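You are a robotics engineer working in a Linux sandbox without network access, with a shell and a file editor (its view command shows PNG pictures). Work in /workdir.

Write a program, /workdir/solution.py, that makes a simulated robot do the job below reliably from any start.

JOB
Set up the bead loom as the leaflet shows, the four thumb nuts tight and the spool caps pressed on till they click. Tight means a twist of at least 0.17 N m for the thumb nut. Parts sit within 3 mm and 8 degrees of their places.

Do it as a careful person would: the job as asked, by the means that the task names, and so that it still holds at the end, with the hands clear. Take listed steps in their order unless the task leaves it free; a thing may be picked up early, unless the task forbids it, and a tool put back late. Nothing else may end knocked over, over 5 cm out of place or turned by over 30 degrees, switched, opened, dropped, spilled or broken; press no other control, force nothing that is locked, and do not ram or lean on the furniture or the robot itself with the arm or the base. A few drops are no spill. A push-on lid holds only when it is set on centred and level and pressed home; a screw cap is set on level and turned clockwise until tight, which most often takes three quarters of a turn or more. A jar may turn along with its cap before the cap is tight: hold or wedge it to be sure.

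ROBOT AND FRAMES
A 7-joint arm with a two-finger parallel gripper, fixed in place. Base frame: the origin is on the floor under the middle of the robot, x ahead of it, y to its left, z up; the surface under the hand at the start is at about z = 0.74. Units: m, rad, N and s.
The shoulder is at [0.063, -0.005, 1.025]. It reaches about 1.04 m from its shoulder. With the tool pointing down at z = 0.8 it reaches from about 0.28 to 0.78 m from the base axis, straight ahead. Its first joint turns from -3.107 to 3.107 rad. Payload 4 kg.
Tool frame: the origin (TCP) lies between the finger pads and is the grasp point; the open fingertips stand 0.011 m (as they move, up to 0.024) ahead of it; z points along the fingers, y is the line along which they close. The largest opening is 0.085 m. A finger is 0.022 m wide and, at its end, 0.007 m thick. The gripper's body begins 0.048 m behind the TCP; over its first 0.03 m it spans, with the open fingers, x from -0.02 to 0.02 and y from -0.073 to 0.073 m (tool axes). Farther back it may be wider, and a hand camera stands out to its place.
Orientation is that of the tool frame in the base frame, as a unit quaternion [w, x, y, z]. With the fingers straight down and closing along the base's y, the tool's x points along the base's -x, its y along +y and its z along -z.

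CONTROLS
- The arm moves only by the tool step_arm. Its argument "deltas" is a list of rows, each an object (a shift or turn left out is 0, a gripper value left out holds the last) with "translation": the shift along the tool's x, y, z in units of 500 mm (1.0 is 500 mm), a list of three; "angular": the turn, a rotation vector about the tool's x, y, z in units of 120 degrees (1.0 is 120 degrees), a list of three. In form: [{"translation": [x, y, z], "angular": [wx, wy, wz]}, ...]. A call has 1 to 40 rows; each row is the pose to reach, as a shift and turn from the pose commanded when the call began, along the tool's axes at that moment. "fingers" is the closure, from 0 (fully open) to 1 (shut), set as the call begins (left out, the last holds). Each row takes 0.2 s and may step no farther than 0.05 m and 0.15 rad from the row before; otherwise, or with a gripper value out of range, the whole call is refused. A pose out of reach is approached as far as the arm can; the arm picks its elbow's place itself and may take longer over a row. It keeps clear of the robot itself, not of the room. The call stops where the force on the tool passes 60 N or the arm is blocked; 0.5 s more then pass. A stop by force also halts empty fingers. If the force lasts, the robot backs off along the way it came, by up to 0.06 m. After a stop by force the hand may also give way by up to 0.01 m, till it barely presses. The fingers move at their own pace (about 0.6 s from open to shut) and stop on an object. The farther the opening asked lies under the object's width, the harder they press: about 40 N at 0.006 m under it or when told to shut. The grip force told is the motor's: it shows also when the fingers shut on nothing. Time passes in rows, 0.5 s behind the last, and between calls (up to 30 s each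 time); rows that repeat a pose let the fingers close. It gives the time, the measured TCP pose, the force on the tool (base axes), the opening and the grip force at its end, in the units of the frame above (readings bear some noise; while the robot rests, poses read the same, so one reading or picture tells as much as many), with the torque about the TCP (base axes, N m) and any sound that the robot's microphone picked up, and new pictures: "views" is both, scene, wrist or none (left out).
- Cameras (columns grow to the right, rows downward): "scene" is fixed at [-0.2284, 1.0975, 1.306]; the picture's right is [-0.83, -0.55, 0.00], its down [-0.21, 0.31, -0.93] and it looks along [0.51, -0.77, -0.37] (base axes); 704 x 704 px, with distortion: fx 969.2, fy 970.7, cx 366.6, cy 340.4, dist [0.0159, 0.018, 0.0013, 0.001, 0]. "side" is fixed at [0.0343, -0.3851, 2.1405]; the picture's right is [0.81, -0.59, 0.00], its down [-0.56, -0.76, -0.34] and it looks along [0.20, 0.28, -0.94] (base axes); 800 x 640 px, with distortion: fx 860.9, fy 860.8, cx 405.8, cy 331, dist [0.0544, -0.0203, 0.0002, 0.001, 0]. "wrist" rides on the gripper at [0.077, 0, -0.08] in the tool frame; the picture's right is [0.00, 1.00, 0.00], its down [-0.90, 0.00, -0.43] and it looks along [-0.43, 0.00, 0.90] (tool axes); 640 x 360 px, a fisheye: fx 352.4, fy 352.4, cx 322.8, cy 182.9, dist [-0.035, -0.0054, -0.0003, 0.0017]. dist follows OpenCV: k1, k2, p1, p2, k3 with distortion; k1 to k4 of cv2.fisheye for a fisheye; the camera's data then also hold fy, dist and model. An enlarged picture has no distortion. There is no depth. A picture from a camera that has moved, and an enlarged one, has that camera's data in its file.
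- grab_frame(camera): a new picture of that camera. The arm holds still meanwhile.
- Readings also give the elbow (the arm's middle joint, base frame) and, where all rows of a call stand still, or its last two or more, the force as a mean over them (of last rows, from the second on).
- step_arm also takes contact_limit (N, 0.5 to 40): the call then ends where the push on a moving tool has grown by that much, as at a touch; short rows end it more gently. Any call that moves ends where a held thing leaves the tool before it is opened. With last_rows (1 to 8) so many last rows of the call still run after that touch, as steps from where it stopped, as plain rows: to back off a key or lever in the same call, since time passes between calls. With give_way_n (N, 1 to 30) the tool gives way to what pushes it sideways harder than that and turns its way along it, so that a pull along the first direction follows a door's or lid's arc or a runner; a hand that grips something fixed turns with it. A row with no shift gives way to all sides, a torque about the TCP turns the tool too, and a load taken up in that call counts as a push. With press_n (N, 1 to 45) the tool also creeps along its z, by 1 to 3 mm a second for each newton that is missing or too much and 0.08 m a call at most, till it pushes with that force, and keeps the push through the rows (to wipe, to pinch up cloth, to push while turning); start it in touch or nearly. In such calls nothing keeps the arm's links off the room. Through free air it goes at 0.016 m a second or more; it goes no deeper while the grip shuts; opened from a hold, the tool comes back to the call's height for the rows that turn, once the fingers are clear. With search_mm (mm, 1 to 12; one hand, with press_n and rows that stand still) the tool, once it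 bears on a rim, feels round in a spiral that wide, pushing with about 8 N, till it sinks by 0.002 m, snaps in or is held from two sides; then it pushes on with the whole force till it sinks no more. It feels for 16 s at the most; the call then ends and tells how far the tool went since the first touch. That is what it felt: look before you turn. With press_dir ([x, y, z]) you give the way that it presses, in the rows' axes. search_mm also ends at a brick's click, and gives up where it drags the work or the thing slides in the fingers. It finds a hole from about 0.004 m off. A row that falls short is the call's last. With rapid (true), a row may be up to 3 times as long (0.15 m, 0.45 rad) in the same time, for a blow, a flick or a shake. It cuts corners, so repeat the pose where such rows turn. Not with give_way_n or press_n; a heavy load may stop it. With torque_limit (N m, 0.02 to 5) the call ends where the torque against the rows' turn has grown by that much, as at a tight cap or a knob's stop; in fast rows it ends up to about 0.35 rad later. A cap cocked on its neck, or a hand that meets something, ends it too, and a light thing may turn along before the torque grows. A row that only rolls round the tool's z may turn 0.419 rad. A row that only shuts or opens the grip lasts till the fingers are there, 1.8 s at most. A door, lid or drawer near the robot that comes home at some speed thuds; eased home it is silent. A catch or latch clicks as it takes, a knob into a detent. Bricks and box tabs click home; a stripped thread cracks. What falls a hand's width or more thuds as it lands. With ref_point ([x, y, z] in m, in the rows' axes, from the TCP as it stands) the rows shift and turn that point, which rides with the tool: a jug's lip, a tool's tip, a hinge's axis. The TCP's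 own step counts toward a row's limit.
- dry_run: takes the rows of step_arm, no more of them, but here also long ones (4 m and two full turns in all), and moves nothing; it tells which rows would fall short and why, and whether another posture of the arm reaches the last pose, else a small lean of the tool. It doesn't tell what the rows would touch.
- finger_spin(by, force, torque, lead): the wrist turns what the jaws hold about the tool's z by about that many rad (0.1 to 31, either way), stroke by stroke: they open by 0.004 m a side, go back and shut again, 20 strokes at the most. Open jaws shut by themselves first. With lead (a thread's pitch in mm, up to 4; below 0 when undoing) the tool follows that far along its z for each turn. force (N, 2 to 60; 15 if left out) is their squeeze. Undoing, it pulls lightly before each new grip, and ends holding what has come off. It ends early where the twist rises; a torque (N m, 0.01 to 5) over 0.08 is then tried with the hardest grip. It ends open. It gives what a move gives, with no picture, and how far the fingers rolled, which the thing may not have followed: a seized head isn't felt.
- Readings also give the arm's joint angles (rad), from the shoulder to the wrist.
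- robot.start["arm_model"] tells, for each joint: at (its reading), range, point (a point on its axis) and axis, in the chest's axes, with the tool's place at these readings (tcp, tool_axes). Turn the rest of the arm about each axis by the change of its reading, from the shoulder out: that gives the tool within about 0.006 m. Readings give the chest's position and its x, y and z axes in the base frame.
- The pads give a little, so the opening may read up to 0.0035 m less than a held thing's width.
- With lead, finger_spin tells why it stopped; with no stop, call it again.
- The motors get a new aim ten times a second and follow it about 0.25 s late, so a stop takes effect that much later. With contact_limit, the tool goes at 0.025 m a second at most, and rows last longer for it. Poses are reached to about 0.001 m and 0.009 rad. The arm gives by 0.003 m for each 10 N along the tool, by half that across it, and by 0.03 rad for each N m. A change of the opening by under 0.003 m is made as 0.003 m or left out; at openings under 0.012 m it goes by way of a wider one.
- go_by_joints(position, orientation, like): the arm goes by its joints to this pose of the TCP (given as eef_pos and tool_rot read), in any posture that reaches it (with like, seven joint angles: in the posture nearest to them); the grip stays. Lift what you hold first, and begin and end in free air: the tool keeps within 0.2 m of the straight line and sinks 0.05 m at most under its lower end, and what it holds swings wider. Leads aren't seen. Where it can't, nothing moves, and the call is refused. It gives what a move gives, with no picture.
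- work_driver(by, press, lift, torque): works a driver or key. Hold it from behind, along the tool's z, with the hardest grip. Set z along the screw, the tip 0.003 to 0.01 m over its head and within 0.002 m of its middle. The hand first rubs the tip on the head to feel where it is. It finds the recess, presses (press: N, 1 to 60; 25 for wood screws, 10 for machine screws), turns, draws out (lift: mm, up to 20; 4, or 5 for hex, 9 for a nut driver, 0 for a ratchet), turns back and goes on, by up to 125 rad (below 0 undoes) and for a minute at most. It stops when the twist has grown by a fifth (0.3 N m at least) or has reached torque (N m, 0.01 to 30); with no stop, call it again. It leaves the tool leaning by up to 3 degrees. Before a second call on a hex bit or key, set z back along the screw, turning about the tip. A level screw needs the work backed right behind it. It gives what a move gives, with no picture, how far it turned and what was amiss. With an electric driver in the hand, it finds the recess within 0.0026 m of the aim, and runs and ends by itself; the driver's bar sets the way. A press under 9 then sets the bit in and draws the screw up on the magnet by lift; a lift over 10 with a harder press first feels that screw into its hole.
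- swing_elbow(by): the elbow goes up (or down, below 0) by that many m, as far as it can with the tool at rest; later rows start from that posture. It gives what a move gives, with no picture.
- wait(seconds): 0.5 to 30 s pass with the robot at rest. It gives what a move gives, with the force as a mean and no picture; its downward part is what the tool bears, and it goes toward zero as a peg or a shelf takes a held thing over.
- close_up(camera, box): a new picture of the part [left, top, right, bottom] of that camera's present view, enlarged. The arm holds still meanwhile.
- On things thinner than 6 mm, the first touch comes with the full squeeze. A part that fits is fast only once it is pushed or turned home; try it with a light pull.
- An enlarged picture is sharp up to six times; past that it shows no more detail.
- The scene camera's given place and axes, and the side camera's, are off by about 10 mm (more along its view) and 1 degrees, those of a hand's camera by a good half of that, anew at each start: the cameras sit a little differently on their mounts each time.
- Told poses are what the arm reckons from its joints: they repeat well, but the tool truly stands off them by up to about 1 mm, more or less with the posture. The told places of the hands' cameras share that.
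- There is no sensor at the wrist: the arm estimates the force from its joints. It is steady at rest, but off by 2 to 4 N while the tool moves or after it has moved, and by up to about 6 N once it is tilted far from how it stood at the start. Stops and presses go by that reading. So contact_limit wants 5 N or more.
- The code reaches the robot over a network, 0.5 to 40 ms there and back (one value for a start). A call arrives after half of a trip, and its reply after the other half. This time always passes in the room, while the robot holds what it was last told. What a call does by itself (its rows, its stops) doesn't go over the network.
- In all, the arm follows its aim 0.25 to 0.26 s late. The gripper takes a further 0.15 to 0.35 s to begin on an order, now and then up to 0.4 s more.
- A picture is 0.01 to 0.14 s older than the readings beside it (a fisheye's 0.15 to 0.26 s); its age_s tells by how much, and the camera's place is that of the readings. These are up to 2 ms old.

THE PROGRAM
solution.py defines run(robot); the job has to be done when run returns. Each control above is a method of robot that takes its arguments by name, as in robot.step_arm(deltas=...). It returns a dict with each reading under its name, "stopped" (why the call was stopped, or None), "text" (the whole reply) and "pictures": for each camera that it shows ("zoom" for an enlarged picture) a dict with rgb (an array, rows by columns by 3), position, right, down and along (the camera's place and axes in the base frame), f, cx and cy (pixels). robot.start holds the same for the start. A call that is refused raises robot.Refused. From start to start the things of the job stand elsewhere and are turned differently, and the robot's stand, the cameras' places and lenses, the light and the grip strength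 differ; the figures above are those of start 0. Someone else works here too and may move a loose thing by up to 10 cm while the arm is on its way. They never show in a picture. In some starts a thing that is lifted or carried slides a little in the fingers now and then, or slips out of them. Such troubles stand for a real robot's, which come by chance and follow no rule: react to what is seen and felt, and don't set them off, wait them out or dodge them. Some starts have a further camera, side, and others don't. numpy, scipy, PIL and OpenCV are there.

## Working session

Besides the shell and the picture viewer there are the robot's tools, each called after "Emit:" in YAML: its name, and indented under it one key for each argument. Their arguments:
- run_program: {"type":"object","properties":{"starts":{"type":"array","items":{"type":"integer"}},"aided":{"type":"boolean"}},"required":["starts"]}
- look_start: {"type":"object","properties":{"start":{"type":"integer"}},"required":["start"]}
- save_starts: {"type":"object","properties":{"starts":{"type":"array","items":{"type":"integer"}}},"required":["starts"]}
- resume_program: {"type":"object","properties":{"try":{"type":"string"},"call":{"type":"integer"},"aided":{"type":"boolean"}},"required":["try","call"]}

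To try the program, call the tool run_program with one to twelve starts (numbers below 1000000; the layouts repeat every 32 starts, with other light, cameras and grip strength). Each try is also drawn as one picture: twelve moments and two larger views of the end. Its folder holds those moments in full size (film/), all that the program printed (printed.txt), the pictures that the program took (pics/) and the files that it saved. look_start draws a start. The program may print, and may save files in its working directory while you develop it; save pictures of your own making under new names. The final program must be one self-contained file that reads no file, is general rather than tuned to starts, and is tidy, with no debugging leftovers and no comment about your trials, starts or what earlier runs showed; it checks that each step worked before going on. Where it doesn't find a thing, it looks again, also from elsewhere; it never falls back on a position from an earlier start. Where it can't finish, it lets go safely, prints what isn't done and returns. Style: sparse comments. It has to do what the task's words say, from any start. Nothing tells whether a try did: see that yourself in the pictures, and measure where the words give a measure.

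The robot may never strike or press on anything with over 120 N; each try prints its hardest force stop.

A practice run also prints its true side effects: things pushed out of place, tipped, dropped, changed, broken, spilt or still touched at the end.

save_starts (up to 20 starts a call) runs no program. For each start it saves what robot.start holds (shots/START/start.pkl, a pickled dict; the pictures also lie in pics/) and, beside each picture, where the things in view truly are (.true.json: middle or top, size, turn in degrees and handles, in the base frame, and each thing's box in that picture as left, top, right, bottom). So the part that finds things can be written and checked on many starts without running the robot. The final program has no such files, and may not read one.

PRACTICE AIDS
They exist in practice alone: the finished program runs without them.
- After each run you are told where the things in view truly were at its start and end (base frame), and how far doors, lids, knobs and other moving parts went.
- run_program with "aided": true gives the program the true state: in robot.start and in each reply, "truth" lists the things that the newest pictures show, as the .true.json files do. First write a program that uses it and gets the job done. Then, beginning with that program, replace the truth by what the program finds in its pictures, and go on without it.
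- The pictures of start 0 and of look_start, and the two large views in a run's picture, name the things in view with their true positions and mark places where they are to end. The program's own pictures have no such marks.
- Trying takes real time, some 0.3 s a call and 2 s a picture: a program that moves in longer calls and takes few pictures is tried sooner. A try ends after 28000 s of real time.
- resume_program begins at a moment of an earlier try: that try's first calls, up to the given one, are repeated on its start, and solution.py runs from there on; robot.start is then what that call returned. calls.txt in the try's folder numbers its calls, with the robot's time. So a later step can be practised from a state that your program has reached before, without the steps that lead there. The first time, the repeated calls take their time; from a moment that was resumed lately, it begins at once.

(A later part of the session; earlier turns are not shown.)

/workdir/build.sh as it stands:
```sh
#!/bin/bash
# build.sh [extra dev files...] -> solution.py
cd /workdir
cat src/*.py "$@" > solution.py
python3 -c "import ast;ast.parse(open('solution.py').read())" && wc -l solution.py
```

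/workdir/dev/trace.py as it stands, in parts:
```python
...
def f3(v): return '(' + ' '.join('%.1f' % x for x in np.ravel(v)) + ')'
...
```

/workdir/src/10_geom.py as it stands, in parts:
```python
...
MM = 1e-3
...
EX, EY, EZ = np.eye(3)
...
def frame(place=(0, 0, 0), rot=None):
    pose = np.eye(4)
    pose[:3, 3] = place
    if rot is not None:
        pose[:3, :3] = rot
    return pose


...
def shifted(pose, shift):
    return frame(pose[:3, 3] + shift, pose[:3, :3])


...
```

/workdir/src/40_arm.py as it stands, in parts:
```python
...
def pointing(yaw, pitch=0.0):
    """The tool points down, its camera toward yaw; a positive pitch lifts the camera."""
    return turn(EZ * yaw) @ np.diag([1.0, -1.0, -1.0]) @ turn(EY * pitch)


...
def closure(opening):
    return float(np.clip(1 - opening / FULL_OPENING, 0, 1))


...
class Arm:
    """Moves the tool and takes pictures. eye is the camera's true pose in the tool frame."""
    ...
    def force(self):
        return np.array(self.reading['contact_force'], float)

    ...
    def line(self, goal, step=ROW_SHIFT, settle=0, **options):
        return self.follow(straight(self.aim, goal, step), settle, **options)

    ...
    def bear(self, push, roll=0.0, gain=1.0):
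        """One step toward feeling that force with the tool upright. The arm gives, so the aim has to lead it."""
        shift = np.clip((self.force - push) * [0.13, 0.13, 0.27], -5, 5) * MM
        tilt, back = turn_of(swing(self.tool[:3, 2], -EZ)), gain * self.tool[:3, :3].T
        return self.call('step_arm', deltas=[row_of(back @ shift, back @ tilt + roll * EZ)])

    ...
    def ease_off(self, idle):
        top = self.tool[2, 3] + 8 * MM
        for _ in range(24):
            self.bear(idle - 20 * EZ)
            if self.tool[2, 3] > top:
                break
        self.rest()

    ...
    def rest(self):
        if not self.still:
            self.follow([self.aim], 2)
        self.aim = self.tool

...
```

```bash
cd /workdir && sed -i "s/extra = \[l for l in r\['text'\].split('\\\\n') if not l.startswith((/extra = [l for l in r['text'].split('\\\\n') if not l.startswith(('stops so far', /" dev/trace.py && grep -c "stops so far" dev/trace.py; grep -v "stops so far: 1, the hardest at 70 N F" runs/037_start1/log.txt | awk '$1>=140 && $1<=420' | cut -c1-170; ls runs/037_start1/pics | sed -n '35,50p'; ls runs/037_start1/film
```

```text
1
149 203 bed (0.0 -0.1 -0.1)(-0.0 -0.0 0.0) sup 0.79
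149 203 survey n 17 fix (2.6 4.1 -7.9)(-0.5 0.1 -0.3) bed (563.7 -0.4 740.5)
154 240 inspect cheek (411.3 219.6 779.5) tilt 0 moved (0.2 -0.1 0.9) sup 0.85 
160 252 pick True lean 0 fit w 16.0/16.0 F 21.1 q3 0.50
165 259 held (-0.2 0.1 0.2)(-0.1 -0.3 0.2) sup 0.80
165 259 bed (0.1 -0.3 0.7)(-0.0 -0.0 -0.0) sup 0.82
174 273 held (-0.0 0.1 -0.1)(0.1 -0.4 0.1) sup 0.83
174 273 slide True off (0.2 0.1 0.7)(-0.1 -0.5 -0.0) F (3.3 0.9 3.0)
180 280 confirm cheek sup 0.84 col 0.05
180 280 bed (0.1 0.0 0.2)(0.0 -0.1 -0.0) sup 0.78
180 280 inspect cheek (526.8 129.0 789.8) tilt 0 moved (0.3 0.5 0.4) sup 0.84 SEAT (-0.4 0.3 -0.5) True
180 280 -- done cheek 0
180 280 -- done cheek 1
184 287 inspect cheek (691.0 212.1 770.9) tilt 0 moved (-0.4 -0.6 1.4) sup 0.80 
190 297 pick True lean 0 fit w 16.0/16.0 F 19.9 q3 0.13
195 303 held (-0.8 0.1 0.3)(0.2 0.1 0.1) sup 0.83
195 303 bed (-0.3 0.2 -0.8)(0.0 0.1 0.1) sup 0.83
203 315 held (-0.1 0.0 0.1)(-0.0 0.7 0.1) sup 0.88
203 315 slide True off (-0.7 -0.2 0.5)(-0.4 0.6 0.2) F (-0.6 -2.3 4.6)
209 323 confirm cheek sup 0.82 col -0.11
209 323 bed (0.2 -0.4 0.4)(-0.0 0.0 -0.1) sup 0.78
209 323 inspect cheek (601.6 -129.7 789.6) tilt 0 moved (0.6 0.4 0.6) sup 0.82 SEAT (-0.7 0.5 -0.3) True
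209 323 -- done cheek 1
209 323 -- done cheek 2
213 333 inspect cheek (778.4 313.8 771.7) tilt 0 moved (-1.0 -0.9 2.3) sup 0.70 
219 343 pick True lean 24 down w 16.0/16.0 F 18.9 q3 0.16
221 344 held (-0.8 0.1 0.7)(-0.1 -0.2 0.2) sup 0.87
226 355 set down (450.0 506.2 770.4) tilt 0 lean 24
226 355 -- done cheek 2
230 360 inspect cheek (450.3 506.0 770.1) tilt 0 moved (0.3 -0.2 -0.3) sup 0.89 
236 369 pick True lean 0 fit w 16.0/16.0 F 19.3 q3 0.28
241 375 held (-2.4 0.2 3.0)(-0.2 -1.7 0.1) sup 0.70
241 375 bed (0.1 0.6 -0.0)(0.0 0.0 0.2) sup 0.77
250 391 held (0.3 0.0 -0.3)(-0.1 -0.6 -0.0) sup 0.82
250 391 slide True off (-1.3 0.2 1.4)(-0.1 -0.8 0.0) F (-2.9 -2.3 0.9)
256 399 confirm cheek sup 0.83 col 0.02
256 399 bed (-0.3 -0.5 0.0)(0.0 0.0 -0.2) sup 0.76
256 399 inspect cheek (625.2 118.7 789.4) tilt 0 moved (-0.6 1.2 0.9) sup 0.83 SEAT (-0.1 -0.4 -0.5) True
256 399 -- done cheek 2
256 399 -- done cheek 3
256 399 XX advance Trouble('no cheek is in sight')
318 460 bed (-0.2 -0.1 0.1)(-0.0 -0.1 -0.0) sup 0.78
318 460 survey n 14 fix (2.6 4.1 -7.9)(-0.5 0.1 -0.3) bed (563.8 -0.3 740.6)
318 460 XX advance Trouble('no cheek is in sight')
377 539 bed (0.0 0.3 0.0)(0.1 0.0 0.0) sup 0.79
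377 539 survey n 15 fix (2.6 4.1 -7.9)(-0.5 0.1 -0.3) bed (563.7 -0.5 740.9)
382 569 inspect cheek (648.4 184.7 760.5) tilt 89 moved (0.3 2.4 -1.0) sup 0.85 
388 581 pick True lean 41 down w 51.9/52.0 F 26.1 q3 0.32
390 582 held (-0.5 -0.1 -0.1)(-0.0 -0.3 -0.3) sup 0.87
395 596 set down (442.2 526.5 770.2) tilt 1 lean 59
395 596 -- done cheek 3
399 602 inspect cheek (442.3 526.6 770.5) tilt 0 moved (0.1 0.1 0.3) sup 0.86 
405 612 pick True lean 0 fit w 16.0/16.0 F 30.4 q3 0.31
411 623 held (-0.7 0.1 0.4)(0.2 -0.2 0.0) sup 0.83
411 623 bed (-0.1 0.0 0.3)(-0.0 -0.0 0.0) sup 0.89
420 636 held (-0.7 -0.0 0.0)(0.0 -0.5 0.0) sup 0.83
420 636 slide True off (-0.6 -0.3 1.0)(-0.3 -0.5 -0.4) F (0.4 -1.4 -1.5)
029_zoom.json
029_zoom.png
030_zoom.json
030_zoom.png
033_zoom.json
033_zoom.png
034_zoom.json
034_zoom.png
036_zoom.json
036_zoom.png
037_zoom.json
037_zoom.png
039_zoom.json
039_zoom.png
040_zoom.json
040_zoom.png
00_0s.png
01_51s.png
02_121s.png
03_203s.png
04_352s.png
05_508s.png
06_774s.png
07_1003s.png
08_1238s.png
09_1523s.png
10_1780s.png
11_2166s.png
```

```bash
cd /workdir && cat dev/tile.py; grep close_up runs/037_start1/calls.txt | awk '$1>=60 && $1<=90'; grep -c close_up runs/037_start1/calls.txt; ls runs/037_start1/pics | grep png | sed -n '30,52p' | tr '\n' ' '; ls runs/037_start1/pics | wc -l
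```

```text
import sys,cv2,numpy as np
def tile(ims,cols,out,scale=1):
    h=max(i.shape[0] for i in ims); w=max(i.shape[1] for i in ims)
    rows=(len(ims)+cols-1)//cols
    c=np.zeros((rows*h,cols*w,3),np.uint8)
    for k,i in enumerate(ims): c[k//cols*h:k//cols*h+i.shape[0],k%cols*w:k%cols*w+i.shape[1]]=i
    if scale!=1: c=cv2.resize(c,None,fx=scale,fy=scale,interpolation=cv2.INTER_AREA)
    cv2.imwrite(out,c)
if __name__=='__main__':
    tile([cv2.imread(f) for f in sys.argv[3:]],int(sys.argv[1]),'/tmp/v.png',float(sys.argv[2]))
60 89.2 s close_up
62 91.7 s close_up
64 95.0 s close_up
70 105.3 s close_up
72 106.7 s close_up
73 106.7 s close_up
84 121.8 s close_up
333
050_zoom.png 051_zoom.png 054_zoom.png 055_zoom.png 057_zoom.png 058_zoom.png 061_zoom.png 062_zoom.png 064_zoom.png 065_zoom.png 069_zoom.png 072_zoom.png 074_zoom.png 082_zoom.png 084_zoom.png 085_zoom.png 098_zoom.png 1005_zoom.png 1007_zoom.png 1008_zoom.png 1017_zoom.png 1021_zoom.png 1023_zoom.png 672
```

```bash
cd /workdir && python3 dev/tile.py 3 0.7 runs/037_start1/pics/074_zoom.png runs/037_start1/pics/085_zoom.png runs/037_start1/film/02_121s.png 2>&1 | tail -1; ls runs/037_start1/pics/07* runs/037_start1/pics/08*
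```

```text
runs/037_start1/pics/072_zoom.json
runs/037_start1/pics/072_zoom.png
runs/037_start1/pics/074_zoom.json
runs/037_start1/pics/074_zoom.png
runs/037_start1/pics/082_zoom.json
runs/037_start1/pics/082_zoom.png
runs/037_start1/pics/084_zoom.json
runs/037_start1/pics/084_zoom.png
runs/037_start1/pics/085_zoom.json
runs/037_start1/pics/085_zoom.png
```

```bash
cd /workdir && python3 dev/tile.py 3 0.7 runs/037_start1/pics/085_zoom.png runs/037_start1/pics/098_zoom.png runs/037_start1/film/02_121s.png 2>&1 | tail -1
```

```text
(no output)
```

View /tmp/v.png

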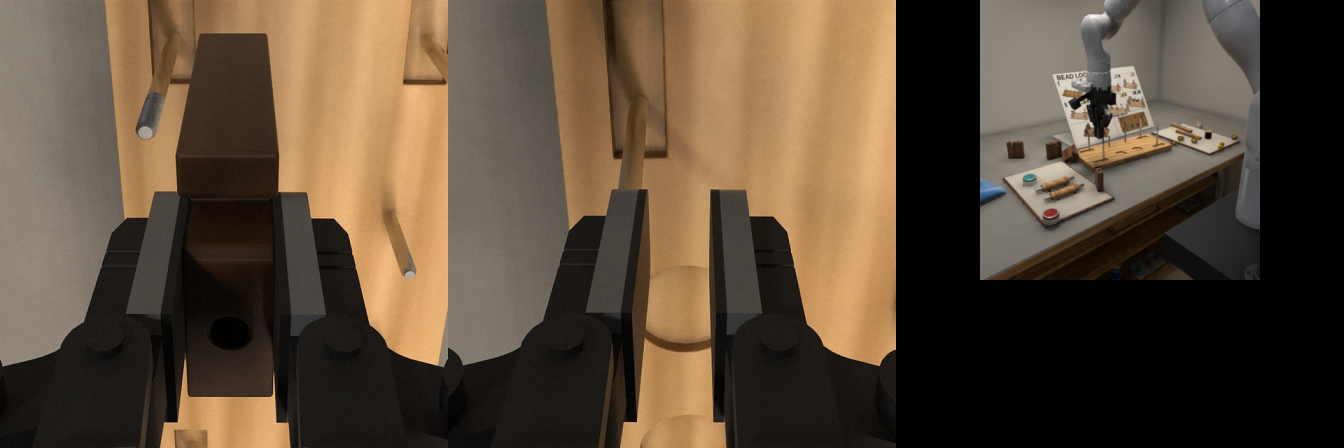

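```bash
cd /workdir && cat > /tmp/x.py <<'EOF'

def experiment(robot):
    arm = Arm(robot)
    for xy in ((0.45, 0.0), (0.55, -0.47), (0.62, -0.47)):
        az = np.arctan2(xy[1], xy[0])
        arm.line(frame([*xy, 0.95], pointing(az + 2.0)), settle=2, fingers=closure(0.006))
        arm.line(frame([*xy, 0.80], pointing(az + 2.0)), settle=2)
        arm.line(frame([*xy, 0.75], pointing(az + 2.0)), 0.005, contact_limit=6)
        arm.line(shifted(arm.aim, 0.004 * EZ), settle=2); arm.rest()
        idle = arm.force; lead = np.zeros(3); t0 = arm.tool; out = []
        for k in range(30):
            push = idle + min(56, 30 + 2 * k) * EZ
            lead += np.clip((arm.force - push) * [0.13, 0.13, 0.27], -5, 5) * MM
            r = arm.bear(push)
            out.append('%s>%.0f' % (f3((lead - (arm.tool - t0)[:3, 3]) * 1e3), arm.force[2] - idle[2]))
            if r['stopped']: break
        print(xy, r['stopped'], ' '.join(out[-7:]))
        arm.ease_off(idle); arm.line(frame([*xy, 0.95], pointing(az + 2.0)), settle=2)
EOF
./build.sh dev/trace.py /tmp/x.py
```

```text
2343 solution.py
```

Emit:
run_program:
  starts: [4]

```text
start 4: the program ran to its end; ended at 85 s after 85 calls; force stops 0; side effects: none; picture: runs/038_start4/film.png
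truly, at the start (base frame, m): loom bed middle [0.64, 0.08, 0.791], turned -90.0 degrees; loom cheek middle [0.568, 0.482, 0.779], turned 175.0 degrees; loom cheek middle [0.758, 0.246, 0.77], turned 37.0 degrees; loom cheek middle [0.653, 0.487, 0.779], turned 7.0 degrees; loom cheek middle [0.842, 0.353, 0.77], turned -160.0 degrees; warp roller middle [0.525, 0.258, 0.751], turned 87.0 degrees; spring bridge middle [0.715, -0.235, 0.757], turned 180.0 degrees; black thread spool middle [0.422, -0.3, 0.753], turned -92.0 degrees; teal seed bead tin middle [0.484, 0.345, 0.76], turned 90.0 degrees; warp roller middle [0.543, 0.39, 0.76], turned 180.0 degrees; spring bridge middle [0.606, -0.252, 0.757], turned 99.0 degrees; white thread spool middle [0.463, -0.197, 0.765], turned -54.0 degrees; red seed bead tin middle [0.47, 0.449, 0.76], turned 68.0 degrees; thumb nut middle [0.587, -0.113, 0.751], turned -66.0 degrees; thumb nut middle [0.555, -0.191, 0.757], turned -72.0 degrees; thumb nut middle [0.666, -0.115, 0.751], turned 38.0 degrees
truly, at the end (base frame, m): loom bed middle [0.64, 0.08, 0.791], turned -90.0 degrees; loom cheek middle [0.568, 0.482, 0.779], turned 175.0 degrees; loom cheek middle [0.758, 0.246, 0.77], turned 37.0 degrees; loom cheek middle [0.653, 0.487, 0.779], turned 7.0 degrees; loom cheek middle [0.842, 0.353, 0.77], turned -160.0 degrees; warp roller middle [0.525, 0.258, 0.751], turned 87.0 degrees; spring bridge middle [0.715, -0.235, 0.757], turned 180.0 degrees; black thread spool middle [0.422, -0.3, 0.753], turned -92.0 degrees; teal seed bead tin middle [0.484, 0.345, 0.76], turned 90.0 degrees; warp roller middle [0.543, 0.39, 0.76], turned 180.0 degrees; spring bridge middle [0.606, -0.252, 0.757], turned 99.0 degrees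; white thread spool middle [0.463, -0.197, 0.765], turned -54.0 degrees; red seed bead tin middle [0.47, 0.449, 0.76], turned 68.0 degrees; thumb nut middle [0.587, -0.113, 0.751], turned -66.0 degrees; thumb nut middle [0.555, -0.191, 0.757], turned -72.0 degrees; thumb nut middle [0.666, -0.115, 0.751], turned 38.0 degrees
(0.45, 0.0) None (-9.4 -0.3 -24.5)>55 (-9.3 -0.3 -24.7)>55 (-9.2 -0.4 -24.9)>56 (-9.0 -0.3 -25.0)>55 (-8.9 -0.3 -25.2)>56 (-9.1 -0.3 -25.3)>58 (-9.0 -0.0 -24.7)>56
(0.55, -0.47) stopped in row 1: the arm was blocked (hand on something outside); the commanded pose is now the measured one (-4.3 2.7 -27.0)>35 (-5.2 3.4 -29.4)>38 (-6.0 4.2 -31.7)>40 (-6.6 4.9 -33.8)>42 (-7.2 5.5 -36.1)>45 (-7.7 6.2 -38.0)>46 (-8.3 6.8 -40.4)>4
(0.62, -0.47) stopped in row 1: the arm was blocked (hand on something outside); the commanded pose is now the measured one (-2.4 1.5 -24.6)>29 (-3.1 2.0 -28.0)>32 (-3.6 2.4 -31.1)>35 (-4.3 2.7 -34.0)>38 (-4.8 3.2 -36.7)>43 (-5.6 3.9 -38.6)>45 (-6.4 4.2 -40.7)>6
```

```bash
cd /workdir; awk '($1>=305 && $1<=345) || ($1>=1295 && $1<=1345) || ($1>=1575)' runs/037_start0/log.txt | cut -c1-170; echo; awk '($1>=1700)' runs/037_start3/log.txt | cut -c1-170; ls runs/037_start0/o15[89]* runs/037_start3/o17[12]*
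```

```text
305 488 held (-0.3 -0.0 0.0)(0.0 -0.1 0.0) sup 0.74
305 488 bed (-0.2 0.7 0.3)(0.0 0.0 0.1) sup 0.79
314 499 held (0.1 0.0 -0.1)(-0.0 0.2 -0.0) sup 0.74
314 499 slide True off (0.9 -0.3 0.8)(0.4 0.0 -0.2) F (0.2 0.1 3.0)
320 505 confirm roller sup 0.70 col -0.00
320 505 bed (-0.4 -0.1 -0.0)(-0.0 0.0 -0.0) sup 0.79
320 505 inspect roller (556.1 113.5 807.1) tilt 90 moved (0.9 0.3 0.2) sup 0.70 SEAT (1.1 -1.9 -0.5) False
320 505 -- done roller 5
324 510 confirm roller sup 0.65 col 0.01
324 510 bed (0.8 0.2 0.2)(0.1 -0.0 0.0) sup 0.75
324 510 inspect roller (556.8 113.6 807.8) tilt 89 moved (0.7 0.1 0.7) sup 0.65 SEAT (1.0 -2.0 -0.1) True
324 510 -- done roller 5
324 510 -- done roller 6
328 516 inspect bridge (512.2 -334.7 754.9) tilt 0 moved (-0.9 0.6 0.4) sup 0.93 
334 526 pick True lean 0 fit w 18.1/18.0 F 39.7 q3 0.44
339 532 held (-0.5 0.1 -0.3)(0.0 0.1 -0.0) sup 0.87
339 532 bed (-0.4 -0.3 -0.2)(0.0 0.1 -0.1) sup 0.74
345 540 held (0.0 0.0 -0.1)(0.0 -0.3 -0.1) sup 0.86
345 540 slide True off (0.4 0.1 0.4)(0.0 -0.0 -0.3) F (-0.4 1.5 2.8)
1297 1753 held (-0.5 -0.0 0.3)(0.0 -0.3 0.0) sup 0.83
1297 1753 slide True off (-0.6 0.0 0.1)(-0.3 -0.3 0.1) F (-0.2 0.1 2.6)
1303 1760 confirm black spool sup 0.76 col 0.22
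1303 1760 bed (-0.3 -0.0 0.1)(-0.0 -0.0 0.0) sup 0.85
1303 1760 inspect black spool (470.7 -41.5 781.0) tilt 1 moved (0.9 0.4 0.9) sup 0.76 SEAT (0.1 -0.7 0.8) True
1303 1760 -- done black spool 12
1303 1760 -- done black spool 13
1307 1769 inspect white spool (315.6 -475.8 753.0) tilt 90 moved (-0.6 0.7 -0.3) sup 0.80 
1313 1780 pick True lean 48 down w 25.6/26.5 F 34.0 q3 0.61
1315 1781 held (-0.1 0.0 -0.2)(0.1 0.1 -0.1) sup 0.84
1316 1783 XX set_down Trouble('no free way')
1318 1786 XX set_down Trouble('no free way')
1320 1789 XX set_down Trouble('no free way')
1327 1805 set down (398.3 -401.7 765.8) tilt 0 lean 43
1575 2120 held (0.1 -0.0 -0.0)(0.0 0.1 -0.0) sup 0.94
1575 2120 slide True off (-0.4 0.4 1.0)(-0.0 0.2 -0.0) F (-1.7 0.0 3.9)
1581 2126 confirm red tin sup 0.78 col 0.97
1581 2126 bed (-0.0 0.2 0.2)(0.0 0.0 0.0) sup 0.90
1581 2126 inspect red tin (565.4 7.3 770.2) tilt 1 moved (0.8 0.4 0.1) sup 0.78 SEAT (-0.1 -0.9 -1.2) True
1581 2126 -- done red tin 17
1581 2126 -- done red tin 18
1585 2135 confirm roller sup 0.72 col 0.00
1585 2135 bed (-0.0 -0.1 -0.5)(-0.0 0.0 -0.0) sup 0.87
1585 2135 inspect roller (484.1 -149.0 807.2) tilt 89 moved (0.2 0.6 -1.0) sup 0.72 SEAT (0.8 -0.2 -0.5) True
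1589 2140 XX inspect Trouble('the roller is not where it was')
1649 2195 bed (-0.1 0.0 0.4)(0.0 -0.1 0.0) sup 0.76
1649 2195 confirm roller sup 0.54 col -0.01
1649 2195 survey n 1 fix (3.0 -6.5 9.3)(-0.2 0.4 -0.0) bed (521.0 -17.7 740.7)
1649 2195 -- done roller 18
1653 2206 confirm teal tin sup 0.87 col 0.38
1653 2206 bed (-0.3 -0.2 0.8)(-0.0 -0.0 -0.1) sup 0.94
1653 2206 inspect teal tin (546.3 -61.6 770.5) tilt 1 moved (0.3 0.4 -0.2) sup 0.87 SEAT (0.8 -0.5 -1.0) True
1657 2210 confirm red tin sup 0.90 col 0.81
1657 2210 bed (-0.2 0.1 0.2)(-0.0 0.0 -0.0) sup 0.91
1657 2210 inspect red tin (565.4 7.3 770.9) tilt 1 moved (0.5 0.2 -0.6) sup 0.90 SEAT (0.2 -0.6 -0.8) True
1661 2216 confirm roller sup 0.55 col -0.01
1661 2216 bed (0.1 -0.8 -0.2)(0.0 -0.0 0.0) sup 0.79
1661 2216 inspect roller (483.6 -150.2 808.5) tilt 90 moved (0.1 -0.5 -0.1) sup 0.55 SEAT (0.3 0.1 0.2) True
1665 2221 confirm roller sup 0.63 col -0.01
1665 2221 bed (-0.2 0.6 -0.8)(0.0 -0.0 0.0) sup 0.87
1665 2221 inspect roller (557.8 114.2 806.8) tilt 90 moved (0.7 0.8 -1.8) sup 0.63 SEAT (0.5 -0.8 -1.0) True
1665 2221 LOOKED OVER 18
1668 2224 cpu 155

1706 2366    ! step_arm stopped in row 7: the force on the tool changed by as much as was asked F [1.1, 0.7, 1.8] w 0.0372
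1708 2367 held (-0.1 0.0 -0.2)(0.1 3.0 -0.0) sup 0.93
1709 2372 jiggle 0.0025 sank 1.6 [-1.5 -0.2  3.8]
1713 2376 held (-0.1 -0.0 -0.2)(-0.0 3.1 0.0) sup 0.93
1713 2376 slide True off (-3.2 -0.0 -0.3)(0.1 5.9 -0.2) F (-5.1 -0.3 7.2)
1719 2383 confirm red tin sup 0.54 col 0.55
1719 2383 bed (-0.4 -0.9 -0.1)(0.0 0.0 -0.0) sup 0.83
1719 2383 inspect red tin (429.9 65.2 769.8) tilt 8 moved (0.9 -0.3 -1.2) sup 0.54 SEAT (-0.4 -0.3 -1.1) False
1719 2383 -- done red tin 17
1723 2388 confirm red tin sup 0.54 col 0.88
1723 2388 bed (0.0 0.9 0.6)(0.0 -0.0 0.1) sup 0.86
1723 2388 inspect red tin (430.1 65.7 770.3) tilt 8 moved (0.2 0.5 0.5) sup 0.54 SEAT (-0.4 0.0 -1.2) False
1729 2397 pick True lean 8 fit w 37.6/38.2 F 17.3 q3 0.25
1734 2400 held (-0.9 -0.1 0.4)(-0.1 -7.6 -0.0) sup 0.85
1734 2400 bed (0.3 0.0 -0.4)(0.0 0.0 -0.1) sup 0.93
1740 2416 held (0.1 -0.0 -0.1)(-0.0 0.6 -0.0) sup 0.89
1740 2416 slide True off (-0.4 0.0 1.6)(0.2 0.6 -0.1) F (-1.1 -0.3 2.1)
1746 2423 confirm red tin sup 0.88 col 0.91
1746 2423 bed (-0.2 -0.1 0.1)(0.1 0.0 0.1) sup 0.81
1746 2423 inspect red tin (430.6 65.6 770.2) tilt 1 moved (0.5 -0.0 0.7) sup 0.88 SEAT (-0.7 0.3 -1.0) True
1746 2423 -- done red tin 17
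1746 2423 -- done red tin 18
1751 2430 confirm roller sup 0.70 col 0.01
1751 2430 bed (1.1 0.5 -0.5)(-0.0 0.0 -0.1) sup 0.84
1751 2430 inspect roller (373.3 -24.7 807.0) tilt 90 moved (0.4 0.8 -0.9) sup 0.70 SEAT (0.4 -0.5 -0.5) True
1755 2435 confirm roller sup 0.61 col -0.01
1755 2435 bed (-0.9 -0.5 0.1)(-0.0 0.0 -0.0) sup 0.75
1755 2435 inspect roller (588.7 144.2 807.6) tilt 90 moved (-0.6 -0.3 -0.0) sup 0.61 SEAT (-0.3 0.1 -0.2) True
1759 2440 confirm teal tin sup 0.86 col 0.93
1759 2440 bed (0.4 0.2 0.5)(0.0 0.0 0.0) sup 0.95
1759 2440 inspect teal tin (487.4 109.9 770.3) tilt 1 moved (0.6 -0.2 -0.5) sup 0.86 SEAT (0.0 0.5 -1.1) True
1763 2446 confirm red tin sup 0.88 col 0.94
1763 2446 bed (-0.5 -0.3 -0.3)(-0.0 0.0 -0.0) sup 0.92
1763 2446 inspect red tin (430.9 65.5 770.2) tilt 1 moved (0.4 -0.2 -1.1) sup 0.88 SEAT (-0.8 0.5 -0.8) True
1763 2446 LOOKED OVER 18
1766 2450 cpu 207
runs/037_start0/o1581_bed.jpg
runs/037_start0/o1581_inspect.jpg
runs/037_start0/o1585_bed.jpg
runs/037_start0/o1585_inspect.jpg
runs/037_start3/o1713_held.jpg
runs/037_start3/o1719_bed.jpg
runs/037_start3/o1719_inspect.jpg
runs/037_start3/o1723_bed.jpg
runs/037_start3/o1723_inspect.jpg
```

```bash
cd /workdir && cat src/50_space.py src/55_plan.py
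```

```text
# ---------------------------------------------------------------- room for the hand

LEVELS = np.r_[0:14, 14:60:2, 60:124:4, 124:340:12] * MM


def hand_points(opening):
    """Points of the hand and wrist in the tool frame, each with the room that it needs."""
    gap, tip = opening / 2 / MM, finger_tip(opening) / MM
    knuckle = 64 + 0.24 * gap
    halves = [((-11, -5.5, 0, 5.5, 11), (gap, gap + 7), tip - np.array([0, 5, 11, 18, 26]), [1.2]),
              ((-7.5, 0, 7.5), [gap + 13.5], tip - np.array([6, 12, 20, 30]), [1.2]),
              ((-14, 0, 14), (gap + 6, gap + 19), (tip - 37, tip - 48), [3]),
              ((-14, 0, 14), (gap + 26, gap + 33), (tip - 42, tip - 55), [3]),
              ((-19, 19), (6, gap / 2 + 11, gap + 16), (tip - 42, tip - 55), [3]),
              ((-11, 11), (knuckle - 14, knuckle), (tip - 60, tip - 75, -72, -94), [5]),
              ((-20, 20), (7, 24, 42), (-48, -65, -82, -100), [6]),
              ((69.5, 81.5, 93.5), [12], (-86, -101, -116), [7]),
              ((40, 55), [10], (-110, -125), [8]),
              ((-54, -38), (5, 16), (-83, -101, -119), [7]),
              ((55, 76), (11, 28, 44), (-141, -165), [9])]
    points = np.array([point for half in halves for point in itertools.product(*half)], float)
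    rings = [(r * np.cos(a), r * np.sin(a), z, 12) for a in np.arange(8) * np.pi / 4
             for r, z in zip([37] * 6 + [50] * 2, (-102, -125, -150, -180, -215, -250, -285, -330))]
    return np.vstack([points, points * [1, -1, 1, 1], rings]) * MM


class Space:
    """For each height, how far each cell lies from the nearest thing that stands higher."""

    def __init__(self, scene, without=None):
        heights = np.maximum(scene.floor, scene.clutter)
        for shape, pose in scene.solids(without=without):
            for hull in shape.hulls:
                points = apply(pose, hull)
                stamp(heights, points, points[:, 2].max() - TABLE)
        if scene.leaflet is not None:
            board, normal = apply(scene.leaflet, LEAFLET_SHAPE.hulls[0]), scene.leaflet[:3, 0]
            cells = np.moveaxis(np.indices(CELLS), 0, -1) * CELL + CORNER
            slope = ((cells - scene.leaflet[:2, 3]) @ normal[:2] + 4 * MM) / -normal[2]
            top = board[:, 2].max() - TABLE + 10 * MM
            stamp(heights, np.vstack([board, board + 0.15 * normal]), np.minimum(slope + 2 * MM, top))
        self.gaps = np.zeros((len(LEVELS), *CELLS), np.uint8)
        for gaps, level in zip(self.gaps, LEVELS):
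            free = (heights <= level + 0.2 * MM).astype(np.uint8)
            gaps[:] = np.minimum(cv2.distanceTransform(free, cv2.DIST_L2, 5), 63) * 4

    def gap(self, points):
        level = np.searchsorted(LEVELS, points[..., 2] - TABLE, 'right') - 1
        return self.gaps[(level.clip(0), *cells_of(points))] * (level >= 0) * (CELL / 4)

    def room(self, tools, points, under=0.0):
        """For each tool pose, the least room to spare beside the points, were they that much lower."""
        places = points[:, :3] @ tools[:, :3, :3].swapaxes(1, 2) + tools[:, None, :3, 3]
        places[..., 2] -= points[:, 3] + np.reshape(under, (-1, 1))
        return (self.gap(places) - points[:, 3]).min(1)


# ---------------------------------------------------------------- choosing grasps, places and ways

def frames(places, rots):
    poses = np.tile(np.eye(4), (len(places), 1, 1))
    poses[:, :3, :3], poses[:, :3, 3] = rots, places
    return poses


def turns(axis, angles):
    return Rotation.from_rotvec(np.asarray(angles)[:, None] * axis).as_matrix()


def spins(angles, axis=EZ):
    return frames(np.zeros((len(angles), 3)), turns(axis, angles))


def seat_at(x, y, z, rot=None):
    return frame(np.array([x, y, z]) * MM, rot)


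class Grip:
    """Two opposite sides of a part: the axis between them, their distance, and where (mm) the pads can bear."""

    def __init__(self, axis, width, x=(0, 0), y=(0, 0), z=(0, 0)):
        self.axis, self.width = axis, width * MM
        flat = sum(low < high for low, high in (x, y, z)) > 1
        self.points = np.array(list(itertools.product(*(spread(*ends, 3 if flat else 1) for ends in (x, y, z))))) * MM


class Handling:
    """How a kind is held and fitted. The first grip is the one for fitting, with the fingertips at tip (mm) in
    the part's frame. travel is the way from the mouth to the seat; the last proud mm of it take screwing or
    pressing. rests tells, for the sides that it can rest on, how many moves it then still needs; it falls onto
    such a side from a lean of up to settles degrees. alike holds the turns that leave it the same."""

    def __init__(self, seats, travel, grips, tip, rests, settles, alike, approach=-EZ, alongs=(0,), leans=(0,), proud=0):
        self.seats, self.travel, self.proud, self.grips, self.rests = seats, travel * MM, proud * MM, grips, rests
        self.width, self.settles, self.alike = grips[0].width, settles * DEG, alike
        self.variants = list(itertools.product(alongs, (0, 2), leans))
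        rot = np.array([np.cross(EY, approach), EY, approach]).T
        self.grasp = frame(np.array(tip) * MM - finger_tip(self.width) * approach, rot)


ROUND = spins(np.arange(0, 360, 5) * DEG)
EITHER_END = np.vstack([ROUND, ROUND @ frame(rot=turn(EX * np.pi))])
ENDS_APART = [(-EZ, 0), (EX, 1), (-EX, 1), (EY, 1), (-EY, 1), (EZ, 2)]
CHEEK_TOP = SLOT_FLOOR + 60


def spool_handling(pin):
    return Handling([seat_at(*pin, BED_TOP + 16)], PIN_TOP - BED_TOP,
                    [Grip(EY, 26.5, z=(-15, 15)), Grip(EZ, 32, (-9, 9), (-9, 9))], (0, 0, -2),
                    ENDS_APART[:5] + [(EZ, 0)], 14, EITHER_END)


def tin_handling(well):
    return Handling([seat_at(*well, WELL_FLOOR + 11)], BED_TOP - WELL_FLOOR,
                    [Grip(EY, 38.2, z=(-10, 10)), Grip(EZ, 22, (-12, 12), (-12, 12))], (0, 0, -3), ENDS_APART, 20, ROUND)


# In the leaflet's order.
HANDLING = {
    CHEEK: Handling([seat_at(x + 10 * np.sign(x), y, CHEEK_TOP - 30, turn(EZ * np.pi * (x < 0))) for x, y in RODS],
                    ROD_TOP - SLOT_FLOOR,
                    [Grip(EY, 16, x=(-24, 24), z=(-28, 28)), Grip(EX, 52, y=(-7.5, 7.5), z=(-28, 28)),
                     Grip(EZ, 60, (-24, 6), (-7.5, 7.5))], (-4, 0, 8), ENDS_APART, 0, spins([0.0]),
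                    alongs=(0, -12, 10), leans=(0, -6, 6, -12, 12)),
    ROLLER: Handling([seat_at(x, 0, CHEEK_TOP - 12, turn(EY * -90 * DEG) @ turn(EX * 90 * DEG)) for x in (-137, 137)], 16,
                     [Grip(EY, 22, z=(-20, 20))], (-6, 0, 0), [(side, 0) for side in (EX, -EX, EY, -EY)], 0, EITHER_END, -EX,
                     alongs=(0, -10, 10)),
    BRIDGE: Handling([seat_at(x, 0, CHEEK_TOP + 6, turn(EZ * 90 * DEG)) for x in (-115, 115)], ROD_TOP - CHEEK_TOP,
                     [Grip(EY, 18, x=(-42, 42), z=(-6, 6)), Grip(EZ, 16, (-24, 24), (-3, 3))], (0, 0, -3),
                     ENDS_APART[:1] + ENDS_APART[3:], 5, spins([0, np.pi]), alongs=(0, -10, 10)),
    NUT: Handling([seat_at(*rod, CHEEK_TOP + 20) for rod in RODS], ROD_TOP - CHEEK_TOP - 12,
                  [Grip(EY, 25.8, z=(-1, 7)), Grip(EZ, 16, (-6, 6), (-6, 6))], (0, 0, -1.8), ENDS_APART, 18, ROUND, proud=5.7),
    BLACK_SPOOL: spool_handling(PINS[0]),
    WHITE_SPOOL: spool_handling(PINS[1]),
    CAP: Handling([seat_at(*pin, BED_TOP + 40.5) for pin in PINS], PIN_TOP - BED_TOP - 33.5,
                  [Grip(EY, 16, z=(-7, 4)), Grip(EZ, 14, (-4.5, 4.5), (-4.5, 4.5))], (0, 0, -3.5), ENDS_APART, 20, ROUND, proud=1.6),
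    TEAL_TIN: tin_handling(WELLS[0]),
    RED_TIN: tin_handling(WELLS[1])}

CLEARANCES = np.array([12, 8, 5]) * MM
RELEASE, FLIGHT, YAW_STEP = 8 * MM, 80 * MM, 0.1


class Grasp:
    """pose is the part's pose, and hold the tool's pose in that frame. down is the tool's pose for setting it down."""

    def __init__(self, pose, hold, width, opening, worth, down=None):
        self.pose, self.hold, self.width, self.opening, self.worth, self.down = pose, hold, width, opening, worth, down


def way_out(tools):
    """Upward, but square to the line along which the fingers close."""
    closing = tools[..., :3, 1]
    return unit(EZ - closing * closing[..., 2:])


def raised(tools, ways):
    return frames(tools[:, :3, 3] + ways, tools[:, :3, :3])


def lean_of(tools):
    return np.arccos(np.clip(-tools[..., 2, 2], -1, 1))


class Planner:
    def __init__(self, kinematics, scene, random, without=None):
        self.kinematics, self.scene, self.random = kinematics, scene, random
        self.space = Space(scene, without)

    def ease(self, tools, rise):
        """How well (0 to 1) the arm reaches the poses and the air above them; below 0 where it doesn't."""
        room = np.minimum(*(self.kinematics.postures(poses)[1] for poses in (tools, raised(tools, rise * EZ))))
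        return np.minimum(room - 0.03, 0.3) / 0.3

    def access(self, tools, width):
        """The worth of closing the fingers at each pose (-inf where there's no room), and the opening to come with."""
        worth, openings = np.full(len(tools), -np.inf), np.zeros(len(tools))
        ease = self.ease(tools, 0.07)
        free = np.flatnonzero(ease > 0)
        free = free[self.space.room(tools[free], hand_points(width)) > 0]
        for clearance in CLEARANCES:
            points = hand_points(width + clearance)
            room = np.min([self.space.room(raised(tools[free], rise * way_out(tools[free])), points) for rise in (0, 0.015, 0.04)], 0)
            value = np.where(room > 0, np.minimum(room, 4 * MM) / (3 * MM) + clearance / (5 * MM) + ease[free], -np.inf)
            openings[free[value > worth[free]]] = width + clearance
            worth[free] = np.maximum(worth[free], value)
        return worth - (lean_of(tools) / (50 * DEG)) ** 2, openings

    def seating(self, kind, seats, hold):
        """The best of the seats for a part that is held so: worth, seat, and the part's pose in the bed's frame."""
        handling, best = HANDLING[kind], (-np.inf, None, None)
        for seat in seats:
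            poses = seat @ handling.alike
            tools = self.scene.bed @ poses @ hold
            leans = lean_of(tools)
            poses, tools = (array[leans < min(leans.min() + 2 * DEG, 30 * DEG)] for array in (poses, tools))
            if len(tools):
                room = self.space.room(tools, hand_points(handling.width + RELEASE))
                ease = self.ease(tools, handling.travel + 0.02)
                joints = self.kinematics.postures(tools)[0]
                worth = np.minimum(room, 10 * MM) / (5 * MM) + ease - 0.15 * np.abs(joints[:, 6])
                worth[(room < -MM) | (ease < 0)] = -np.inf
                if worth.max() > best[0]:
                    best = worth.max(), seat, poses[worth.argmax()]
        return best

    def fitting_grasp(self, thing, seats):
        """A grasp with which the part can go straight to one of the seats, or None."""
        handling, best = HANDLING[thing.kind], None
        poses = thing.pose @ handling.alike
        for side, (along, back, lean) in itertools.product((0, np.pi), handling.variants):
            hold = handling.grasp @ frame(np.array([along, 0, -back]) * MM, turn(EY * lean * DEG) @ turn(EZ * side))
            tools = poses @ hold
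            worth, openings = self.access(tools, handling.width)
            worth += self.seating(thing.kind, seats, hold)[0] - 0.05 * abs(along) - 0.4 * back - 0.08 * abs(lean)
            worth -= 0.15 * np.abs(self.kinematics.postures(tools)[0][:, 6]) + 3 * np.abs(tools[:, 2, 1])
            worth[lean_of(tools) > 45 * DEG] = -np.inf
            k = np.argmax(worth + 0.05 * self.random.random(len(worth)))
            if worth[k] > (best.worth if best else -np.inf):
                best = Grasp(poses[k], hold, handling.width, openings[k], worth[k])
        return best

    def holds(self, thing, grip, count):
        """Random ways to take the part by that grip: the part's poses, the tool's in them, and how well they hold."""
        random, axis = self.random, thing.pose[:3, 2]
        yaws = random.uniform(0, 2 * np.pi, count) * thing.kind.turned
        if thing.kind.turned and abs(axis[2]) < 0.99:
            yaws[::2] = np.arctan2(thing.pose[2, 1], thing.pose[2, 0])
        poses = thing.pose @ spins(yaws)
        closing, down = grip.axis * random.choice([-1, 1], (count, 1)), -poses[:, 2, :3]
        down = unit(down - closing * dot(down, closing)[:, None])
        lean = random.uniform(-62, 62, (count, 1)) * DEG
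        z = down * np.cos(lean) + np.cross(closing, down) * np.sin(lean)
        x = np.cross(closing, z)
        tips = random.choice(grip.points, count) + (x * random.uniform(-9, 9, (count, 1)) + z * random.uniform(0, 14, (count, 1))) * MM
        depth = dot(tips, z)[:, None] - z @ grip.points.T
        inside = np.minimum(11 * MM - np.abs(x @ grip.points.T - dot(tips, x)[:, None]), np.minimum(depth, 37 * MM - depth))
        bearing = np.clip(inside / (4 * MM), 0, 1).sum(1)
        sunk, aside = (dot(tips, axis)[:, None] - axis @ thing.shape.rims.T for axis in (z, x))
        in_palm = (sunk > np.where(np.abs(aside) < 25 * MM, 38 * MM, 95 * MM)).any(1)
        keep = (bearing > 2.5) & (np.abs(dot(closing, poses[:, 2, :3])) < 0.6) & ~in_palm
        holds = frames(tips - finger_tip(grip.width) * z, np.stack([x, closing, z], -1))
        worth = 2.5 * np.minimum(bearing, 8) / 8 - norm(tips - 8 * MM * z) / 0.04 - 3 * np.abs(dot(closing, poses[:, 2, :3]))
        return poses[keep], holds[keep], worth[keep]

    def landings(self, thing, holds, width):
        """For each hold, the best way to set the part down: worth, pitch, the TCP's height and the moves left."""
        handling, hand = HANDLING[thing.kind], hand_points(width)
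        best = np.tile([-np.inf, 0, 0, 0], (len(holds), 1))
        for (side, moves), share in itertools.product(handling.rests, (0, 0.5, 1)):
            down = side @ holds[:, :3, :3]
            upright = np.arctan2(-down[:, 0], down[:, 2])
            pitch = upright - np.sign(upright) * np.minimum(np.abs(upright), share * handling.settles)
            fits = np.flatnonzero((np.abs(down[:, 1]) < 0.04) & (pitch > -46 * DEG) & (pitch < 60 * DEG))
            pitch = pitch[fits]
            down = np.stack([-np.sin(pitch), 0 * pitch, np.cos(pitch)], -1)
            inward = (holds[fits, :3, :3] @ down[..., None])[..., 0]
            part = (inward @ thing.shape.rims.T).max(1) - dot(inward, holds[fits, :3, 3])
            drop = np.maximum((down @ hand[:, :3].T + hand[:, 3]).max(1) + 0.3 * MM - part, 0)
            worth = -12 * moves - drop / (1.5 * MM) - 1.5 * share ** 2 - (pitch / (50 * DEG)) ** 2
            better = (worth > best[fits, 0]) & (drop < (1 * MM if thing.kind is CHEEK else 5 * MM))
            best[fits[better]] = np.stack([worth, pitch, part + drop, moves + 0 * pitch], -1)[better]
        return best

    def spot(self, thing, hold, width, pitch, height, moves):
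        """The tool's pose for setting the part down in a free place, or None."""
        random, count, scene = self.random, 6000, self.scene
        radius, azimuth = random.uniform(0.36, 0.7, count), random.uniform(-75, 75, count) * DEG
        places = np.stack([radius * np.cos(azimuth), radius * np.sin(azimuth), 0 * radius], -1)
        floors = scene.floor[cells_of(places[:, None] + (thing.shape.radius + 12 * MM) * ROUND[::6, :3, 0])]
        places[:, 2] = TABLE + floors.max(1)
        free = self.space.gap(places + 1.5 * MM * EZ) - thing.shape.radius
        keep = (np.ptp(floors, axis=1) == 0) & (free > 10 * MM) & (places[:, 0] > scene.front + 0.07) & (np.abs(places[:, 1]) < 0.6)
        places, free = np.repeat(places[keep][:600], 4, 0), np.repeat(free[keep][:600], 4)
        rots = turns(EZ, random.uniform(0, 2 * np.pi, len(places))) @ pointing(0, pitch)
        tools = frames(places - (rots @ inv(hold)[:3, 3]) * [1, 1, 0] + (height + 0.2 * MM) * EZ, rots)
        room, ease = self.space.room(tools, hand_points(width + RELEASE)), self.ease(tools, 0.07)
        worth = np.minimum(free, 0.05) / 0.015 + np.minimum(room, 0.02) / 0.01 + 2 * ease - norm(places - thing.place) / 0.25
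        worth += np.minimum(places[:, 0] - scene.front, 0.15) / 0.08
        top = (rots @ hold[2, :3]) * [1, 1, 0] * (moves == 1)
        after = frames(places + 0.04 * EZ, turns(EZ, np.arctan2(-top[:, 1], -top[:, 0])) @ pointing(0, 45 * DEG * (moves == 1)))
        worth += 2 * self.ease(after, 0.07) + np.minimum(self.space.room(after, hand_points(width + RELEASE)), 0.01) / 0.005
        worth[(room < 2 * MM) | (ease < 0)] = -np.inf
        return tools[worth.argmax()] if np.isfinite(worth).any() else None

    def moving_grasp(self, thing):
        """A grasp with which the part can be set down elsewhere, as near to upright as it can get, or None."""
        options = []
        for grip in HANDLING[thing.kind].grips:
            poses, holds, worth = self.holds(thing, grip, 12000)
            landings = self.landings(thing, holds, grip.width)
            access, openings = self.access(poses @ holds, grip.width)
            worth += access + landings[:, 0]
            options += [(Grasp(poses[k], holds[k], grip.width, openings[k], worth[k]), landings[k, 1:])
                        for k in np.argsort(-worth)[:6] if np.isfinite(worth[k])]
        for grasp, landing in sorted(options, key=lambda option: -option[0].worth):
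            grasp.down = self.spot(thing, grasp.hold, grasp.width, *landing)
            if grasp.down is not None:
                return grasp
        return None

    def shove(self, thing, around):
        """The start and the way of a push with the shut fingertips that brings the part to open ground, or None.
        around is the room that is left with the part in its place."""
        random, count, points = self.random, 3000, hand_points(0.0)
        rims = apply(thing.pose, thing.shape.rims)
        rims[:, 2] = rims[:, 2].min() + 2 * MM
        heads, rots = (turns(EZ, random.uniform(0, 2 * np.pi, count)) for _ in range(2))
        behind, ways = random.uniform(0.015, thing.shape.radius + 0.025, count), heads[..., 0] * random.uniform(0.03, 0.08, (count, 1))
        rots = rots @ pointing(0) @ turns(EY, random.uniform(-40, 40, count) * DEG)
        tools = frames(thing.place - heads[..., 0] * behind[:, None] - finger_tip(0.0) * rots[..., 2], rots)
        tools[:, 2, 3] = rims[0, 2] + MM - (rots[:, 2] @ points[:, :3].T).min(1)
        ends = thing.place + ways
        worth = np.minimum(self.space.gap(rims + ways[:, None]).min(1), 0.02) / 0.005 - behind / 0.01 - np.abs(norm(ends[:, :2]) - 0.55) / 0.02
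        free = np.flatnonzero((np.minimum(self.ease(tools, 0.05), self.ease(raised(tools, ways), 0.05)) > 0) & (ends[:, 0] > self.scene.front + 0.06))
        for share in (0.3, 0.65, 1):
            free = free[(self.space.gap(rims + share * ways[free, None]) > 0).all(1)]
            free = free[self.space.room(raised(tools[free], share * ways[free]), points) > MM]
        free = free[around.room(tools[free], points) > MM]
        return max(((tools[k], ways[k], worth[k]) for k in free), key=lambda option: option[2], default=None)

    def uprights(self, place, opening):
        """Tool poses all round, straight down at a place, and which of them have room."""
        yaws = np.arctan2(place[1], place[0]) + YAW_STEP * np.arange(24, -25, -1)
        tools = frames(np.tile(place, (len(yaws), 1)), turns(EZ, yaws) @ pointing(0))
        return tools, (self.space.room(tools, hand_points(opening)) > MM) & (self.ease(tools, 0.03) > 0)

    def vantages(self, arm, target, earlier, points):
        """Tool poses, the best first, from which the camera sees the target from a new side."""
        random, count = self.random, 5000
        azimuth = np.arctan2(target[1], target[0])
        leans = random.normal(size=(count, 3)) * [6, 4, 0] - EY * random.uniform(0, 45, (count, 1)) * (random.random((count, 1)) < 0.5)
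        rots = turn(EZ * azimuth) @ turns(leans * DEG, np.ones(count)) @ turns(EZ, random.uniform(-np.pi, np.pi, count)) @ pointing(0)
        local = unit(np.stack([random.uniform(-0.55, 0.55, count), random.uniform(-0.3, 0, count), np.ones(count)], -1))
        sights, distance = (rots @ arm.eye[:3, :3] @ local[..., None])[..., 0], random.uniform(0.17, 0.36, count)
        eyes = target - sights * distance[:, None]
        tools = frames(eyes - rots @ arm.eye[:3, 3], rots)
        joints, ease = self.kinematics.postures(tools)[0], self.ease(tools, 0.01)
        rows = np.maximum(norm(tools[:, :3, 3] - arm.tool[:3, 3]) / ROW_SHIFT, np.abs(joints - arm.joints)[:, 4:].max(1) / ROW_TURN)
        cost = 0.2 * rows + distance / 0.025 - ease + 3 * np.abs(np.arccos(-sights[:, 2]) - 30 * DEG)
        keep = (ease > 0.1) & (sights[:, 2] < -0.6)
        for view in earlier:
            keep &= sights @ unit(target - view.pose[:3, 3]) < np.cos(38 * DEG)
        order = np.flatnonzero(keep)[np.argsort(cost[keep])]
        for k in order[self.space.room(tools[order], points, 0.02) > 0.015]:
            yield tools[k], eyes[k]

    def route(self, arm, goal, points, pace):
        """Rows that bring the tool to the goal clear of everything, even of a part that has been moved, or None."""
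        kinematics = self.kinematics
        first, last = arm.ends(goal)
        margins = [min(0.012, self.space.room(pose[None], points)[0] - 2 * MM) for pose in (arm.aim, goal)]
        bottoms = np.array([apply(pose, points[:, :3])[:, 2].min() for pose in (arm.aim, goal)])
        for lift, radius in [(None, None)] + sorted(itertools.product((0, 0.03, 0.06, 0.1, 0.15, 0.22, 0.3), (1.0, 0.75, 0.65, 0.55)),
                                                    key=lambda way: way[0] + 0.1 * (1 - way[1])):
            stops = [first, last]
            if lift is not None:
                stops[1:1] = [np.r_[min(end[0], radius), end[1], max(first[2], last[2]) + lift, end[3:]] for end in stops]
            legs = [(a, b) for a, b in zip(stops, stops[1:]) if norm(a - b) > 1e-6] or [(first, last)]
            fine = np.array([pose for a, b in legs for pose in kinematics.rows_between(a, b, 0.4)])
            off = np.array([norm((fine[:, :3, 3] - end[:3, 3]) * [1, 1, 0]) + norm(fine[:, :3, 0] - end[:3, 0]) * 0.1 for end in (arm.aim, goal)])
            needed = np.minimum(np.min(np.array(margins)[:, None] + 0.3 * off, 0), 0.012)
            lowest = fine[:, 2, 3] + (points[:, :3] @ fine[:, 2, :3].T).min(0)
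            high = lowest >= np.minimum(np.min(bottoms[:, None] + 0.4 * off, 0) - 4 * MM, TABLE + FLIGHT)
            if high.all() and (self.space.room(fine, points, np.minimum(0.5 * off.min(0), 0.02)) >= needed).all():
                rows = [pose for a, b in legs for pose in kinematics.rows_between(a, b, pace)]
                if kinematics.trace(arm.joints, rows) is not None:
                    return rows
        return None
```

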